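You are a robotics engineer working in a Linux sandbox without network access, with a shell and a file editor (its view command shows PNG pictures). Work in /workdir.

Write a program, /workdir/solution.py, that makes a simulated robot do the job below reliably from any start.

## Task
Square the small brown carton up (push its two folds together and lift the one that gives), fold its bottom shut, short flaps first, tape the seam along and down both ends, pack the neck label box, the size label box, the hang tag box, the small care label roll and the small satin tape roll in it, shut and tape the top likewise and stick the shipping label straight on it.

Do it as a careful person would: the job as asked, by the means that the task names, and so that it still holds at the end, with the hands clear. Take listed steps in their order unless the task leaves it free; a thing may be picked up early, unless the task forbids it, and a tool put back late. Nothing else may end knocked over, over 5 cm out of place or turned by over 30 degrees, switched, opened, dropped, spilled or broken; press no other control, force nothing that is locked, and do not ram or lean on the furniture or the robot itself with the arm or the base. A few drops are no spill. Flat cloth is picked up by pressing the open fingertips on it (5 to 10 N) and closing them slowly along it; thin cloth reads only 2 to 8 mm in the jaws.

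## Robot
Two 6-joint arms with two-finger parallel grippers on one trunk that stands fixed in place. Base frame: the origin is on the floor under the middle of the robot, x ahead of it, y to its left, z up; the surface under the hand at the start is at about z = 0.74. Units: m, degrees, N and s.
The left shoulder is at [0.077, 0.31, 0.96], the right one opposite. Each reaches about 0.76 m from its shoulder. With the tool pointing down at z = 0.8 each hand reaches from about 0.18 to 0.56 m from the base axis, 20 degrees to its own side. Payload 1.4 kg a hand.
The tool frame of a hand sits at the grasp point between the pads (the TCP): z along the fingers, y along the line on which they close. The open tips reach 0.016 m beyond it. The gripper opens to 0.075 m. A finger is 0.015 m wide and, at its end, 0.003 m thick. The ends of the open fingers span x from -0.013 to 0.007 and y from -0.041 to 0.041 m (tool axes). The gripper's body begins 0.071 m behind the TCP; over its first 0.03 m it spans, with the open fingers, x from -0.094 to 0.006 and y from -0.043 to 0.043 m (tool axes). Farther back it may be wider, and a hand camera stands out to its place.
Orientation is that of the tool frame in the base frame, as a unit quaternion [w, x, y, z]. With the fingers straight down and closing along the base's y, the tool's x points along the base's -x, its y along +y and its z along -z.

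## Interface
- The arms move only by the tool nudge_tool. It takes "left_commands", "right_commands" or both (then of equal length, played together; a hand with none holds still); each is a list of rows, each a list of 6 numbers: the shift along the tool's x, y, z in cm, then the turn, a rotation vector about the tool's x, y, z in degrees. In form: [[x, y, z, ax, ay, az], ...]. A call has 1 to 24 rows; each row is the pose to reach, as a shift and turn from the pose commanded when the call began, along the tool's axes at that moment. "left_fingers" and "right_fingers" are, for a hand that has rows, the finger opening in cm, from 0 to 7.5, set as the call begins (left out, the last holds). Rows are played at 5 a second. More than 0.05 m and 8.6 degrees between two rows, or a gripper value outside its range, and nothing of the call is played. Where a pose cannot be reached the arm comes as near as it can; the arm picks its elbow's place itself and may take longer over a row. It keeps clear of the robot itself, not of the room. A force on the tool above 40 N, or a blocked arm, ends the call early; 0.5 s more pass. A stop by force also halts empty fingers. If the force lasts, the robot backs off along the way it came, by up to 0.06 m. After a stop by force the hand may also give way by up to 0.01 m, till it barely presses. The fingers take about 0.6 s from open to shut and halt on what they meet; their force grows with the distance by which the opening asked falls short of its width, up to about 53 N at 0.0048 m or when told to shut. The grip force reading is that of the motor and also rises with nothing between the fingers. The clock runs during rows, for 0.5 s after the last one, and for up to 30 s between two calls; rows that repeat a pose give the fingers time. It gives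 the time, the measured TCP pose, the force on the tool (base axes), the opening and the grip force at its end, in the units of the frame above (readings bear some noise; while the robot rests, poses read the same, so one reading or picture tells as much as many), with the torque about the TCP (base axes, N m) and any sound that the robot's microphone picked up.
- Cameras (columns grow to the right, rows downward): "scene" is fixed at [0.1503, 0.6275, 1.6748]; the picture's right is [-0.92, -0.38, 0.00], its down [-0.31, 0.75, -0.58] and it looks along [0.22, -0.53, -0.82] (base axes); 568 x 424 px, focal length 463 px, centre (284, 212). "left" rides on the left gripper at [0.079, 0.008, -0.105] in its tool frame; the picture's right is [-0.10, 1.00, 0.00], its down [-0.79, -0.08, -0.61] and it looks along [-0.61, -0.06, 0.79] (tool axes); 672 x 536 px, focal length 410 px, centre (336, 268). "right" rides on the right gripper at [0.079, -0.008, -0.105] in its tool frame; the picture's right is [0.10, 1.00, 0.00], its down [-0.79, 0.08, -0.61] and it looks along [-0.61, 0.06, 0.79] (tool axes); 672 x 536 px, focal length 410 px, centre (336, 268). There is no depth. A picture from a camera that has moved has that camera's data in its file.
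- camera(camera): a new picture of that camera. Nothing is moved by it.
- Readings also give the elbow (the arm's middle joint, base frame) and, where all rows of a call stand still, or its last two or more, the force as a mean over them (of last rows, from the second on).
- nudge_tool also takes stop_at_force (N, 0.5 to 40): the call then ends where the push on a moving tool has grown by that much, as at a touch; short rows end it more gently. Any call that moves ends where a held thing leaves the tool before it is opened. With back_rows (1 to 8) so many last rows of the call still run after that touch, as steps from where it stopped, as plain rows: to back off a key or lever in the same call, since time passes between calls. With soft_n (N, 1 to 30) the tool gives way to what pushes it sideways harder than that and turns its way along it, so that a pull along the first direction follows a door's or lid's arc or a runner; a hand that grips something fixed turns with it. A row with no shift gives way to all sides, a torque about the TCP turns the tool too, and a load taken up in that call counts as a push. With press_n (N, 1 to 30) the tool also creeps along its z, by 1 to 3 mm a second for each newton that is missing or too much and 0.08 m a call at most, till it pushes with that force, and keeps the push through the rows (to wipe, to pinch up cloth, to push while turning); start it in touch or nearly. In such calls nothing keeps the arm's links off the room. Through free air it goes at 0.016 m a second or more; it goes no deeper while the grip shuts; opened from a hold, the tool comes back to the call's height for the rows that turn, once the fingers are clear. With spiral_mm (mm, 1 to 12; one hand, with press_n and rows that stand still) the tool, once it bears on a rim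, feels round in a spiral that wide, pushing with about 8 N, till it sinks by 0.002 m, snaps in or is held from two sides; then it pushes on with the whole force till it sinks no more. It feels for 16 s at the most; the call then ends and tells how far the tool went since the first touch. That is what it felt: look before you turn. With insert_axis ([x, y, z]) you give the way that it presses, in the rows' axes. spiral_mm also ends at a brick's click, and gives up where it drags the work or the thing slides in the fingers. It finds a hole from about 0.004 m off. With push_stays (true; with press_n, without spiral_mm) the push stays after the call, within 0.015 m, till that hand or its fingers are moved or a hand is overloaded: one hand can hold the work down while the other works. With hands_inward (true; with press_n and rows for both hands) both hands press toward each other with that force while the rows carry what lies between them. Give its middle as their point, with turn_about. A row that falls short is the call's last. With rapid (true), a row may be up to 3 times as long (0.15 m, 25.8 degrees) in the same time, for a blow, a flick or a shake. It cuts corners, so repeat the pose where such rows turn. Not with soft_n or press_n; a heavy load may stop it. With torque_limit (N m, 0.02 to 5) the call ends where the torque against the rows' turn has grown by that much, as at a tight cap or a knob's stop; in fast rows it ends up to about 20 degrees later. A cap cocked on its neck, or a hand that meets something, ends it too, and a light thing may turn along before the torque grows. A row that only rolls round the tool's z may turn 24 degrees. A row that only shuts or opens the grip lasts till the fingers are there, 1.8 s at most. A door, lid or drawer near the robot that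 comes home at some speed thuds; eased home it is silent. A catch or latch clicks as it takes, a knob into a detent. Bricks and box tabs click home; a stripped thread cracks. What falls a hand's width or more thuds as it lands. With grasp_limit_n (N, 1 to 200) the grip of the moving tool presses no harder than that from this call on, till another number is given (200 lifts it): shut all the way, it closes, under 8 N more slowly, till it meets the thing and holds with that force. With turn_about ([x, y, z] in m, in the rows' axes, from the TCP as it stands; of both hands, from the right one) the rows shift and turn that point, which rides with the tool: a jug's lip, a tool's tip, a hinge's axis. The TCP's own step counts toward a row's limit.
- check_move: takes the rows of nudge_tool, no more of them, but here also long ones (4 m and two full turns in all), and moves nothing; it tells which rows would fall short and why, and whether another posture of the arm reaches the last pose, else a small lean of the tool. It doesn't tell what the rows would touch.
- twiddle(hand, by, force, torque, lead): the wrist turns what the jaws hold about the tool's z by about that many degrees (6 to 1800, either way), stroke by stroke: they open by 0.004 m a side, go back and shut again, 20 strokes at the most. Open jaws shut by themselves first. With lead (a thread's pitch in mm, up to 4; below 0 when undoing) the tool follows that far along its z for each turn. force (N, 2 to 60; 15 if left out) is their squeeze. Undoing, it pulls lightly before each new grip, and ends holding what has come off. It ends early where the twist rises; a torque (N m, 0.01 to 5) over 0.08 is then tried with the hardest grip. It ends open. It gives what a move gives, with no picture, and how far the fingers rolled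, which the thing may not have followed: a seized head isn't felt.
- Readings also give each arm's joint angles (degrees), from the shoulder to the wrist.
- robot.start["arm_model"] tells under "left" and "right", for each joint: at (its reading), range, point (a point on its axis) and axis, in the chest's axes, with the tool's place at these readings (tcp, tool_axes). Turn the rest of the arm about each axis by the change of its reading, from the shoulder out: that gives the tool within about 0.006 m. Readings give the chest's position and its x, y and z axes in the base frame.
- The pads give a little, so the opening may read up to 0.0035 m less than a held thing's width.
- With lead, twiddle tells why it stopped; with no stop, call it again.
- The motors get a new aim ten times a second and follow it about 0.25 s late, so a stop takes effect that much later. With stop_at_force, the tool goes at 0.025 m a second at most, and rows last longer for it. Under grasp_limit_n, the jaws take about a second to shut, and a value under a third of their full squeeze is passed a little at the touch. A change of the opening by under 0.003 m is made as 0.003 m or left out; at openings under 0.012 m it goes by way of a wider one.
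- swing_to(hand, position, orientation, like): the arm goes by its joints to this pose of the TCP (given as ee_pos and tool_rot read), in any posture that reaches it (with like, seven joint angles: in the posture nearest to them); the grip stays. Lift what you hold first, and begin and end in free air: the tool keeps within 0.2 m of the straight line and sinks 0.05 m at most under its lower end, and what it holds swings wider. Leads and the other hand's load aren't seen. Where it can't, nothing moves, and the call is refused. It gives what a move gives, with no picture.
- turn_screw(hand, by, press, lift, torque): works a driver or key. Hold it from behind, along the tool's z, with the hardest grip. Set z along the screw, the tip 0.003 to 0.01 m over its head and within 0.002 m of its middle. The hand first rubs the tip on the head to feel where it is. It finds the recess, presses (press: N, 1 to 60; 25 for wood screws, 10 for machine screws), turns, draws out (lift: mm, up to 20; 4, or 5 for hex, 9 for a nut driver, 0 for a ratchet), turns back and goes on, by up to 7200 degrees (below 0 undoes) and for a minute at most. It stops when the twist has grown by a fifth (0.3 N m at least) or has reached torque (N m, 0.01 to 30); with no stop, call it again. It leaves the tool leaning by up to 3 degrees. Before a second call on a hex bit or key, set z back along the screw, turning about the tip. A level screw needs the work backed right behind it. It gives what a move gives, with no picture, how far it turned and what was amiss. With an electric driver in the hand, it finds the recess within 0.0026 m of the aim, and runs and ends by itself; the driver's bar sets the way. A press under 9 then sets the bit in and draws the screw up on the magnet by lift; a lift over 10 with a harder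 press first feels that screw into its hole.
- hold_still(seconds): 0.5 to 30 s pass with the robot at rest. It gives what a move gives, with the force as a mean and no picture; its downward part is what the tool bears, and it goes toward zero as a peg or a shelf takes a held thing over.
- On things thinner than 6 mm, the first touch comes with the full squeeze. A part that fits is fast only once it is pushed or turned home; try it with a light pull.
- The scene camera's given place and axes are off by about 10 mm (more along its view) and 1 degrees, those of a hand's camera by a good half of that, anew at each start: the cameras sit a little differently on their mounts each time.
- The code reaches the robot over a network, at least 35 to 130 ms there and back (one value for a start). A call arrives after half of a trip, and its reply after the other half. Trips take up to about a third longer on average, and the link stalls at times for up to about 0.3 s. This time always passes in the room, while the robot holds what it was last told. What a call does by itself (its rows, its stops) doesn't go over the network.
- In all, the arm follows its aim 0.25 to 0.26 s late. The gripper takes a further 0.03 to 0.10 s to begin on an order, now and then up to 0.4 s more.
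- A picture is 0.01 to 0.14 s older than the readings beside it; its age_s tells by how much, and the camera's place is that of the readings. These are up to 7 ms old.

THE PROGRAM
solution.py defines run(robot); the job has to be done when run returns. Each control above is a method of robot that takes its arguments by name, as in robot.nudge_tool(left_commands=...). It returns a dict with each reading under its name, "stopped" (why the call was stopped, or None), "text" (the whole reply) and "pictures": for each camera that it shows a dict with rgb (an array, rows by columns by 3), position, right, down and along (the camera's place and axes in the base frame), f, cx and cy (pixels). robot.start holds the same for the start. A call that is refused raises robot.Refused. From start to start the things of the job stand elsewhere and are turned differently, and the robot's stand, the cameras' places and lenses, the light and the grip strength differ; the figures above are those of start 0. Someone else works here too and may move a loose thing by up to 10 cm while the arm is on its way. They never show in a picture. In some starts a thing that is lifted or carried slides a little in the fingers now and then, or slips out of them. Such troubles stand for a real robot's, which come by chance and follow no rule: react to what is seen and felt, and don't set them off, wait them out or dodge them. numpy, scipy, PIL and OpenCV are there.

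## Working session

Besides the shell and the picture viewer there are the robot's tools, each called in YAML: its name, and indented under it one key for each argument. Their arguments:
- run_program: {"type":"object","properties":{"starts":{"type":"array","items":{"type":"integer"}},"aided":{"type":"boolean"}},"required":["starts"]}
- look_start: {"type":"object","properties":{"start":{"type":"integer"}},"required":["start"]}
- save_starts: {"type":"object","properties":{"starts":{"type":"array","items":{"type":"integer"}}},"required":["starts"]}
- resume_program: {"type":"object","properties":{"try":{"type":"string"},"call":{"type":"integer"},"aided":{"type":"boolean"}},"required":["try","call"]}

Start 0 reads:
time_s: 0.0
left_ee_pos: [0.343, 0.5009, 0.9528]
left_tool_rot: [0.004, -0.008, 1.0, 0.009]
left_wrist_force: [-0.1, 0.1, -0.8]
left_moment: [0.03, -0.01, 0.0]
left_grip_width: 0.0749
left_grasp_force: 0.1
left_joint angles: [-31.4, 24.1, 0.0, 81.3, 73.6, 90.6, -30.5]
left_elbow: [0.169, 0.367, 1.2008]
right_ee_pos: [0.3437, -0.1928, 0.9529]
right_tool_rot: [-0.002, -0.006, 1.0, 0.004]
right_wrist_force: [0.2, -0.6, 0.1]
right_moment: [0.04, -0.02, 0.04]
right_grip_width: 0.0749
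right_grasp_force: 0.1
right_joint angles: [18.0, 16.2, 0.0, 92.3, 71.6, 89.5, 17.3]
right_elbow: [0.149, -0.271, 1.2139]
chest position: [-0.0001, -0.0001, 0.96]
chest axes: [[1.0, 0.0, 0.0], [0.0, 1.0, 0.0], [0.0, 0.0, 1.0]]
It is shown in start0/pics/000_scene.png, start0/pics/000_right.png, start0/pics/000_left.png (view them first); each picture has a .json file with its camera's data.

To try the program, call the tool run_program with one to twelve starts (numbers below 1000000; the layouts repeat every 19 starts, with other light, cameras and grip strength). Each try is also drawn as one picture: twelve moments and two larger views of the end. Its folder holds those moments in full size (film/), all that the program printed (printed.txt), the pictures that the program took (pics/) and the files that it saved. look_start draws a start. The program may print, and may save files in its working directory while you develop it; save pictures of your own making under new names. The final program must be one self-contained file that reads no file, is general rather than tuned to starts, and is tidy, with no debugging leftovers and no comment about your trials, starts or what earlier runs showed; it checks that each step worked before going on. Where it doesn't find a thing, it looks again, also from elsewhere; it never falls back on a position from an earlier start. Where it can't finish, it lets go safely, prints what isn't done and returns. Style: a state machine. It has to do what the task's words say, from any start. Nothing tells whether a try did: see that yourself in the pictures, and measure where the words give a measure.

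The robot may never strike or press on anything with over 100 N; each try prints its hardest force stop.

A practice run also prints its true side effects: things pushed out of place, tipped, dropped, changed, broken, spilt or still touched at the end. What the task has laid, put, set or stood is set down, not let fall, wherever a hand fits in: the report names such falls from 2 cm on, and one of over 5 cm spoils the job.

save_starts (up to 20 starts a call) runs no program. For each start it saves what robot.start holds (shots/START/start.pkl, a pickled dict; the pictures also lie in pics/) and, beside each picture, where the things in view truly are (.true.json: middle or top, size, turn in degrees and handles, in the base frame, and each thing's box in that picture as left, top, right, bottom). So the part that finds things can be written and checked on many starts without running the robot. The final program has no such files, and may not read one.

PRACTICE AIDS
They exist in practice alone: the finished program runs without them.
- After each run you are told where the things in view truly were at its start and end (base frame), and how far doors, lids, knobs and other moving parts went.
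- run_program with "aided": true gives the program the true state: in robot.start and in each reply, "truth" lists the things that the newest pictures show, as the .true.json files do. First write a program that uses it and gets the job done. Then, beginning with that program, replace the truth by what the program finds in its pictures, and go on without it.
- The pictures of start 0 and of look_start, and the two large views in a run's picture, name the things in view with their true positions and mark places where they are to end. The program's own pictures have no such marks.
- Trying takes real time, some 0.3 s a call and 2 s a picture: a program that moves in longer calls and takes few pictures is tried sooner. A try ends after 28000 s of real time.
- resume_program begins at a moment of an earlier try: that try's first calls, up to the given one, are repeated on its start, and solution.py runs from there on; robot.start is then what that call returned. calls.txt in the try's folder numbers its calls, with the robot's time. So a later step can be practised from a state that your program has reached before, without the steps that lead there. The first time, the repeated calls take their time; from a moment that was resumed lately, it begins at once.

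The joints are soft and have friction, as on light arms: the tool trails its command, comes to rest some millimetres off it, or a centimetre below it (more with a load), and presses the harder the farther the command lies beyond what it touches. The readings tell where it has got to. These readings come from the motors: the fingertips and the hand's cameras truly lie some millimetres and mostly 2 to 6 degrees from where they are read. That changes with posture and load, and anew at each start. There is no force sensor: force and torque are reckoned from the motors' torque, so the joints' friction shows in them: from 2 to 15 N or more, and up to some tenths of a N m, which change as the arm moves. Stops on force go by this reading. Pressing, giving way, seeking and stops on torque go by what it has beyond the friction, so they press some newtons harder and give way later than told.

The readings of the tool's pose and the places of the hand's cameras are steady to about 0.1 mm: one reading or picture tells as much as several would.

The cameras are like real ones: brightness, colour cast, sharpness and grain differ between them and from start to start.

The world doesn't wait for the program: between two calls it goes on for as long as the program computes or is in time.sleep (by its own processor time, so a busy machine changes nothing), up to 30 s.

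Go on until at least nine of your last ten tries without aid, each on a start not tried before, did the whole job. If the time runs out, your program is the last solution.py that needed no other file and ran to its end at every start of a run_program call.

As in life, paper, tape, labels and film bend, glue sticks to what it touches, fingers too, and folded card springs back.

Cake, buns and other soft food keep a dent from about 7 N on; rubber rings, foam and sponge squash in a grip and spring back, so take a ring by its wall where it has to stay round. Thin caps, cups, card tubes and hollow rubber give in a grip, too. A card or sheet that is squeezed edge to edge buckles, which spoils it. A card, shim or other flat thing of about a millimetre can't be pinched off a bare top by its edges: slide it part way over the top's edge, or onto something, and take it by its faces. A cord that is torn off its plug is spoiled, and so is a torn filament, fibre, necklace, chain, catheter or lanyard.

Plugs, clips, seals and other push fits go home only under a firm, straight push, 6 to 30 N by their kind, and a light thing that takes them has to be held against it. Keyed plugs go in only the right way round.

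```bash
cd /workdir; ls -laR . | head -50; nproc; free -g; python3 -c "import numpy, scipy, cv2, PIL; print(numpy.__version__, scipy.__version__, cv2.__version__, PIL.__version__)"; python3 --version
```

```text
.:
total 16
drwxr-xr-x  4 agent agent 4096 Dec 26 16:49 .
drwxr-xr-x 22 root  root  4096 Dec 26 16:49 ..
drwxr-xr-x  2 agent agent 4096 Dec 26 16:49 pics
drwxr-xr-x  3 agent agent 4096 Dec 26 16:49 start0

./pics:
total 8
drwxr-xr-x 2 agent agent 4096 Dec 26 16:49 .
drwxr-xr-x 4 agent agent 4096 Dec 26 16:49 ..

./start0:
total 12
drwxr-xr-x 3 agent agent 4096 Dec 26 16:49 .
drwxr-xr-x 4 agent agent 4096 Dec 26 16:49 ..
drwxr-xr-x 2 agent agent 4096 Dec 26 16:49 pics

./start0/pics:
total 1160
drwxr-xr-x 2 agent agent   4096 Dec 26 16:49 .
drwxr-xr-x 3 agent agent   4096 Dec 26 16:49 ..
-rw-r--r-- 1 agent agent    195 Jan  1  1970 000_left.json
-rw-r--r-- 1 agent agent 360166 Jan  1  1970 000_left.png
-rw-r--r-- 1 agent agent    198 Jan  1  1970 000_right.json
-rw-r--r-- 1 agent agent 451906 Jan  1  1970 000_right.png
-rw-r--r-- 1 agent agent    197 Jan  1  1970 000_scene.json
-rw-r--r-- 1 agent agent 351693 Jan  1  1970 000_scene.png
2
               total        used        free      shared  buff/cache   available
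Mem:               3           0           3           0           0           3
Swap:              0           0           0
2.3.5 1.16.1 4.12.0 12.3.0
Python 3.13.15
```

View /workdir/start0/pics/000_scene.png

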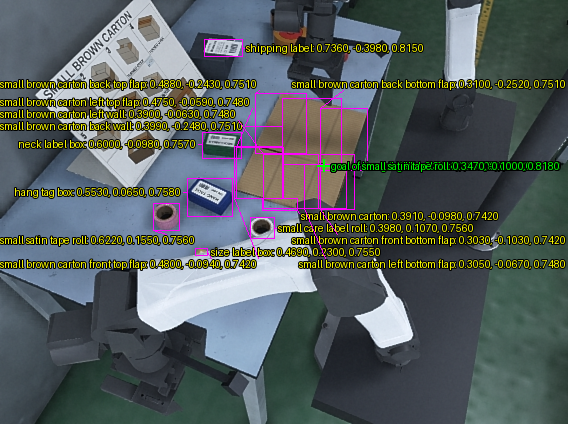

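View /workdir/start0/pics/000_right.png

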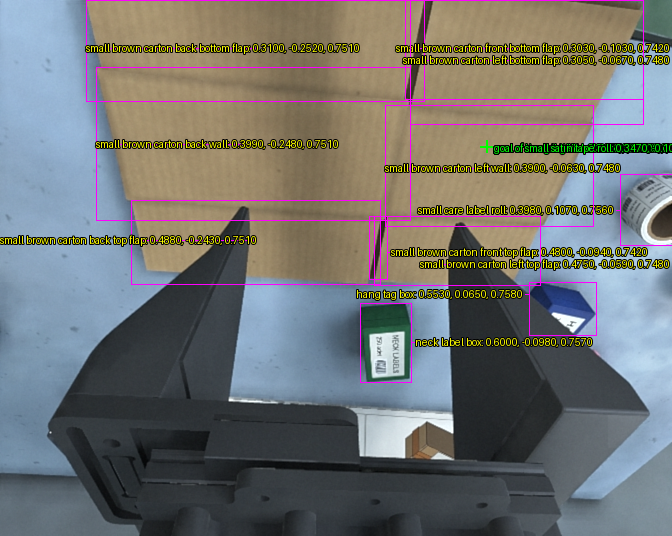

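View /workdir/start0/pics/000_left.png

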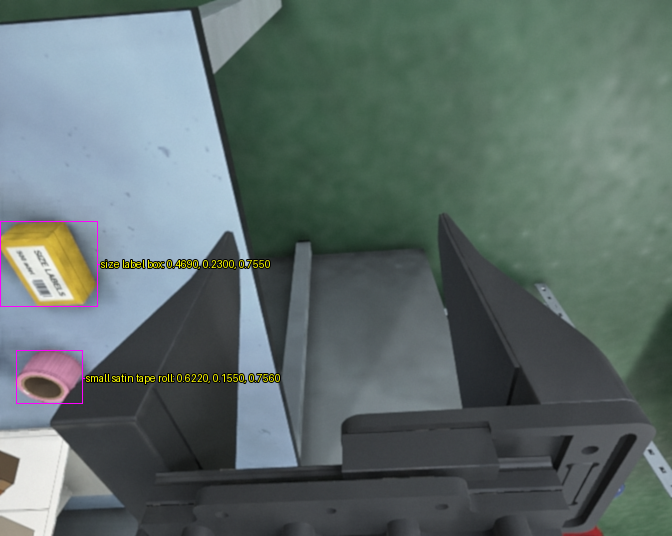

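save_starts:
  starts: [0,1,2,3,4,5,6,7,8,9,10,11,12,13,14,15,16,17,18]

```text
shots/0: start.pkl, pics/000_scene.true.json, pics/000_right.true.json, pics/000_left.true.json
shots/1: start.pkl, pics/000_scene.true.json, pics/000_right.true.json, pics/000_left.true.json
shots/2: start.pkl, pics/000_scene.true.json, pics/000_right.true.json, pics/000_left.true.json
shots/3: start.pkl, pics/000_scene.true.json, pics/000_right.true.json, pics/000_left.true.json
shots/4: start.pkl, pics/000_scene.true.json, pics/000_right.true.json, pics/000_left.true.json
shots/5: start.pkl, pics/000_scene.true.json, pics/000_right.true.json, pics/000_left.true.json
shots/6: start.pkl, pics/000_scene.true.json, pics/000_right.true.json, pics/000_left.true.json
shots/7: start.pkl, pics/000_scene.true.json, pics/000_right.true.json, pics/000_left.true.json
shots/8: start.pkl, pics/000_scene.true.json, pics/000_right.true.json, pics/000_left.true.json
shots/9: start.pkl, pics/000_scene.true.json, pics/000_right.true.json, pics/000_left.true.json
shots/10: start.pkl, pics/000_scene.true.json, pics/000_right.true.json, pics/000_left.true.json
shots/11: start.pkl, pics/000_scene.true.json, pics/000_right.true.json, pics/000_left.true.json
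shots/12: start.pkl, pics/000_scene.true.json, pics/000_right.true.json, pics/000_left.true.json
shots/13: start.pkl, pics/000_scene.true.json, pics/000_right.true.json, pics/000_left.true.json
shots/14: start.pkl, pics/000_scene.true.json, pics/000_right.true.json, pics/000_left.true.json
shots/15: start.pkl, pics/000_scene.true.json, pics/000_right.true.json, pics/000_left.true.json
shots/16: start.pkl, pics/000_scene.true.json, pics/000_right.true.json, pics/000_left.true.json
shots/17: start.pkl, pics/000_scene.true.json, pics/000_right.true.json, pics/000_left.true.json
shots/18: start.pkl, pics/000_scene.true.json, pics/000_right.true.json, pics/000_left.true.json
```

```bash
cd /workdir; cat start0/pics/*.json; ls -R shots | head -40
```

```text
{"position": [0.263, 0.5056, 1.057], "right": [0.08, 0.9966, 0.0198], "down": [0.7825, -0.0751, 0.6181], "along": [0.6175, -0.0339, -0.7858], "f": 410.2, "cx": 336.0, "cy": 268.0, "age_s": 0.037}{"position": [0.2652, -0.2027, 1.0573], "right": [-0.1102, 0.9939, 0.0101], "down": [0.7881, 0.0812, 0.6103], "along": [0.6056, 0.0752, -0.7922], "f": 410.2, "cx": 336.0, "cy": 268.0, "age_s": 0.03}{"position": [0.1503, 0.6275, 1.6748], "right": [-0.9247, -0.3808, 0.0], "down": [-0.3108, 0.7547, -0.5779], "along": [0.22, -0.5343, -0.8161], "f": 463.4, "cx": 284.0, "cy": 212.0, "age_s": 0.052}shots:
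0
1
10
11
12
13
14
15
16
17
18
2
3
4
5
6
7
8
9

shots/0:
pics
start.pkl

shots/0/pics:
000_left.json
000_left.png
000_left.true.json
000_right.json
000_right.png
000_right.true.json
000_scene.json
000_scene.png
000_scene.true.json

shots/1:
pics
start.pkl
```

```bash
cd /workdir; cat shots/0/pics/000_scene.true.json; echo; python3 -c "
import pickle
d=pickle.load(open('shots/0/start.pkl','rb'))
for k,v in d.items():
    if k=='pictures':
        for c,p in v.items(): print(c,{a:(b if a!='rgb' else b.shape) for a,b in p.items()})
    else: print(k,':',v)
"
```

```text
{"time_s": 0.0, "things": [{"name": "small brown carton", "centre": [0.391, -0.098, 0.742], "size": [0.22, 0.101, 0.004], "yaw": -87.0, "tilt": 0, "foot_top_z": [0.74, 0.743], "box": [262, 198, 297, 210]}, {"name": "neck label box", "centre": [0.6, -0.098, 0.757], "size": [0.09, 0.05, 0.034], "yaw": 15.0, "tilt": 0, "foot_top_z": [0.74, 0.774], "box": [202, 132, 241, 158]}, {"name": "small brown carton inside", "top": [0.347, -0.1, 0.818], "size": [0.208, 0.138], "yaw": -87.0}, {"name": "size label box", "centre": [0.469, 0.23, 0.755], "size": [0.075, 0.045, 0.03], "yaw": -1.0, "tilt": 0, "foot_top_z": [0.74, 0.77], "box": [195, 248, 207, 255]}, {"name": "hang tag box", "centre": [0.553, 0.065, 0.758], "size": [0.095, 0.052, 0.036], "yaw": -7.0, "tilt": 0, "foot_top_z": [0.74, 0.776], "box": [187, 178, 232, 216]}, {"name": "small care label roll", "centre": [0.398, 0.107, 0.756], "size": [0.055, 0.056, 0.032], "yaw": 32.0, "tilt": 0, "foot_top_z": [0.74, 0.772], "box": [250, 217, 274, 238]}, {"name": "small satin tape roll", "centre": [0.622, 0.155, 0.756], "size": [0.055, 0.056, 0.032], "yaw": -75.0, "tilt": 0, "foot_top_z": [0.74, 0.772], "box": [153, 203, 179, 230]}, {"name": "shipping label", "centre":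 [0.736, -0.398, 0.815], "size": [0.064, 0.1, 0.0], "yaw": -77.0, "tilt": 0, "foot_top_z": [0.814, 0.816], "box": [204, 39, 242, 56]}, {"name": "small brown carton back bottom flap", "centre": [0.31, -0.252, 0.751], "handles": [[0.282, -0.29, 0.751]], "moves": "turns", "axis": [0.05, -1.0, 0.0], "pivot": [0.349, -0.25, 0.751], "now": 0.0, "shut_open": [90.0, 0.0], "box": [320, 108, 367, 170]}, {"name": "small brown carton back wall", "centre": [0.399, -0.248, 0.751], "moves": "turns", "axis": [-1.0, -0.05, 0.0], "pivot": [0.405, -0.358, 0.749], "now": 178.0, "shut_open": [90.0, 0.0], "box": [282, 98, 341, 164]}, {"name": "small brown carton front bottom flap", "centre": [0.303, -0.103, 0.742], "handles": [[0.271, -0.069, 0.742]], "moves": "turns", "axis": [-0.05, 1.0, 0.0], "pivot": [0.341, -0.101, 0.742], "now": 0.0, "shut_open": [90.0, 0.0], "box": [320, 154, 354, 209]}, {"name": "small brown carton left bottom flap", "centre": [0.305, -0.067, 0.748], "handles": [[0.276, -0.093, 0.749]], "moves": "turns", "axis": [0.05, -1.0, 0.03], "pivot": [0.343, -0.066, 0.748], "now": 0.0, "shut_open": [90.0, 0.0], "box": [304, 164, 346, 208]}, {"name": "small brown carton left wall", "centre": [0.39, -0.063, 0.748], "moves": "turns", "axis": [-1.0, -0.05, 0.0], "pivot": [0.394, -0.138, 0.749], "now": 2.0, "shut_open": [90.0, 0.0], "box": [263, 154, 318, 208]}, {"name": "small brown carton back top flap", "centre": [0.488, -0.243, 0.751], "handles": [[0.518, -0.242, 0.751]], "moves": "turns", "axis": [-0.05, 1.0, 0.0], "pivot": [0.45, -0.245, 0.751], "now": 0.0, "shut_open": [90.0, 0.0], "box": [255, 93, 306, 153]}, {"name": "small brown carton front top flap", "centre": [0.48, -0.094, 0.742], "handles": [[0.51, -0.092, 0.742]], "moves": "turns", "axis": [0.05, -1.0, 0.0], "pivot":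 [0.442, -0.096, 0.742], "now": 0.0, "shut_open": [90.0, 0.0], "box": [234, 146, 282, 198]}, {"name": "small brown carton left top flap", "centre": [0.475, -0.059, 0.748], "handles": [[0.504, -0.057, 0.748]], "moves": "turns", "axis": [-0.05, 1.0, -0.03], "pivot": [0.436, -0.061, 0.748], "now": 0.0, "shut_open": [90.0, 0.0], "box": [236, 147, 283, 198]}]}
stopped : None
text : time_s: 0.0
left_ee_pos: [0.343, 0.5009, 0.9528]
left_tool_rot: [0.004, -0.008, 1.0, 0.009]
left_wrist_force: [-0.1, 0.1, -0.8]
left_moment: [0.03, -0.01, 0.0]
left_grip_width: 0.0749
left_grasp_force: 0.1
left_joint angles: [-31.4, 24.1, 0.0, 81.3, 73.6, 90.6, -30.5]
left_elbow: [0.169, 0.367, 1.2008]
right_ee_pos: [0.3437, -0.1928, 0.9529]
right_tool_rot: [-0.002, -0.006, 1.0, 0.004]
right_wrist_force: [0.2, -0.6, 0.1]
right_moment: [0.04, -0.02, 0.04]
right_grip_width: 0.0749
right_grasp_force: 0.1
right_joint angles: [18.0, 16.2, 0.0, 92.3, 71.6, 89.5, 17.3]
right_elbow: [0.149, -0.271, 1.2139]
chest position: [-0.0001, -0.0001, 0.96]
chest axes: [[1.0, 0.0, 0.0], [0.0, 1.0, 0.0], [0.0, 0.0, 1.0]]
time_s : 0.0
left_ee_pos : [0.343, 0.5009, 0.9528]
left_tool_rot : [0.004, -0.008, 1.0, 0.009]
left_wrist_force : [-0.1, 0.1, -0.8]
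left_moment : [0.03, -0.01, 0.0]
left_grip_width : 0.0749
left_grasp_force : 0.1
left_joint angles : [-31.4, 24.1, 0.0, 81.3, 73.6, 90.6, -30.5]
left_elbow : [0.169, 0.367, 1.2008]
right_ee_pos : [0.3437, -0.1928, 0.9529]
right_tool_rot : [-0.002, -0.006, 1.0, 0.004]
right_wrist_force : [0.2, -0.6, 0.1]
right_moment : [0.04, -0.02, 0.04]
right_grip_width : 0.0749
right_grasp_force : 0.1
right_joint angles : [18.0, 16.2, 0.0, 92.3, 71.6, 89.5, 17.3]
right_elbow : [0.149, -0.271, 1.2139]
chest position : [-0.0001, -0.0001, 0.96]
chest axes : [[1.0, 0.0, 0.0], [0.0, 1.0, 0.0], [0.0, 0.0, 1.0]]
scene {'position': array([0.1503, 0.6275, 1.6748]), 'right': array([-0.9247, -0.3808,  0.    ]), 'down': array([-0.3108,  0.7547, -0.5779]), 'along': array([ 0.22  , -0.5343, -0.8161]), 'f': 463.4, 'cx': 284.0, 'cy': 212.0, 'age_s': 0.052, 'rgb': (424, 568, 3)}
right {'position': array([ 0.2652, -0.2027,  1.0573]), 'right': array([-0.1102,  0.9939,  0.0101]), 'down': array([0.7881, 0.0812, 0.6103]), 'along': array([ 0.6056,  0.0752, -0.7922]), 'f': 410.2, 'cx': 336.0, 'cy': 268.0, 'age_s': 0.03, 'rgb': (536, 672, 3)}
left {'position': array([0.263 , 0.5056, 1.057 ]), 'right': array([0.08  , 0.9966, 0.0198]), 'down': array([ 0.7825, -0.0751,  0.6181]), 'along': array([ 0.6175, -0.0339, -0.7858]), 'f': 410.2, 'cx': 336.0, 'cy': 268.0, 'age_s': 0.037, 'rgb': (536, 672, 3)}
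arm_model : {'left': {'at': [-31.4, 24.13, 0.0, 81.33, 73.55, 90.63, -30.46], 'range': [[-148.0, 173.0], [-88.0, 118.0], [0.0, 0.0], [2.0, 175.0], [-88.0, 88.0], [2.0, 178.0], [-118.0, 118.0]], 'point': [[0.06, 0.3, -0.0409], [0.0771, 0.3104, 0.0], [0.0771, 0.3104, 0.0], [0.1692, 0.3666, 0.2409], [0.3844, 0.498, 0.2335], [0.4192, 0.5193, 0.1602], [0.3858, 0.4993, 0.1242]], 'axis': [[0.0, 0.0, -1.0], [-0.521, 0.8535, 0.0], [0.0, 0.0, 0.0], [-0.521, 0.8535, 0.0], [-0.521, 0.8535, 0.0], [0.8534, 0.521, 0.0173], [-0.009, -0.0183, 0.9998]], 'slides': [False, False, False, False, False, False, False], 'tcp': [0.343, 0.501, -0.0072], 'tool_axes': [[-0.9998, -0.0164, -0.0093], [-0.0166, 0.9997, 0.0182], [0.009, 0.0183, -0.9998]]}, 'right': {'at': [17.95, 16.17, 0.0, 92.26, 71.6, 89.45, 17.26], 'range': [[-148.0, 173.0], [-88.0, 118.0], [0.0, 0.0], [2.0, 175.0], [-88.0, 88.0], [2.0, 178.0], [-118.0, 118.0]], 'point': [[0.06, -0.3, -0.0409], [0.079, -0.2938, 0.0], [0.079, -0.2938, 0.0], [0.149, -0.2711, 0.2536], [0.3881, -0.1937, 0.233], [0.4257, -0.1815, 0.159], [0.388, -0.1934, 0.1237]], 'axis': [[0.0, 0.0, 1.0], [-0.3082, 0.9513, 0.0], [0.0, 0.0, 0.0], [-0.3082, 0.9513, 0.0], [-0.3082, 0.9513, 0.0], [-0.9513, -0.3082, 0.0006], [-0.0035, 0.0089, -1.0]], 'slides': [False, False, False, False, False, False, False], 'tcp': [0.3435, -0.1927, -0.0071], 'tool_axes': [[-0.9999, -0.0121, 0.0034], [-0.012, 0.9999, 0.009], [-0.0035, 0.0089, -1.0]]}}
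```

```bash
cd /workdir; mkdir -p tmp; python3 -c "
from PIL import Image
im=Image.open('shots/0/pics/000_scene.png'); im=im.resize((im.width*3,im.height*3),Image.LANCZOS); im.save('tmp/s0.png')
W,H=568,424
for g in range(2):
    M=Image.new('RGB',(W*3,H*3))
    for i in range(9):
        M.paste(Image.open(f'shots/{1+g*9+i}/pics/000_scene.png'),((i%3)*W,(i//3)*H))
    M.save(f'tmp/m{g}.png')
"
```

```text
(no output)
```

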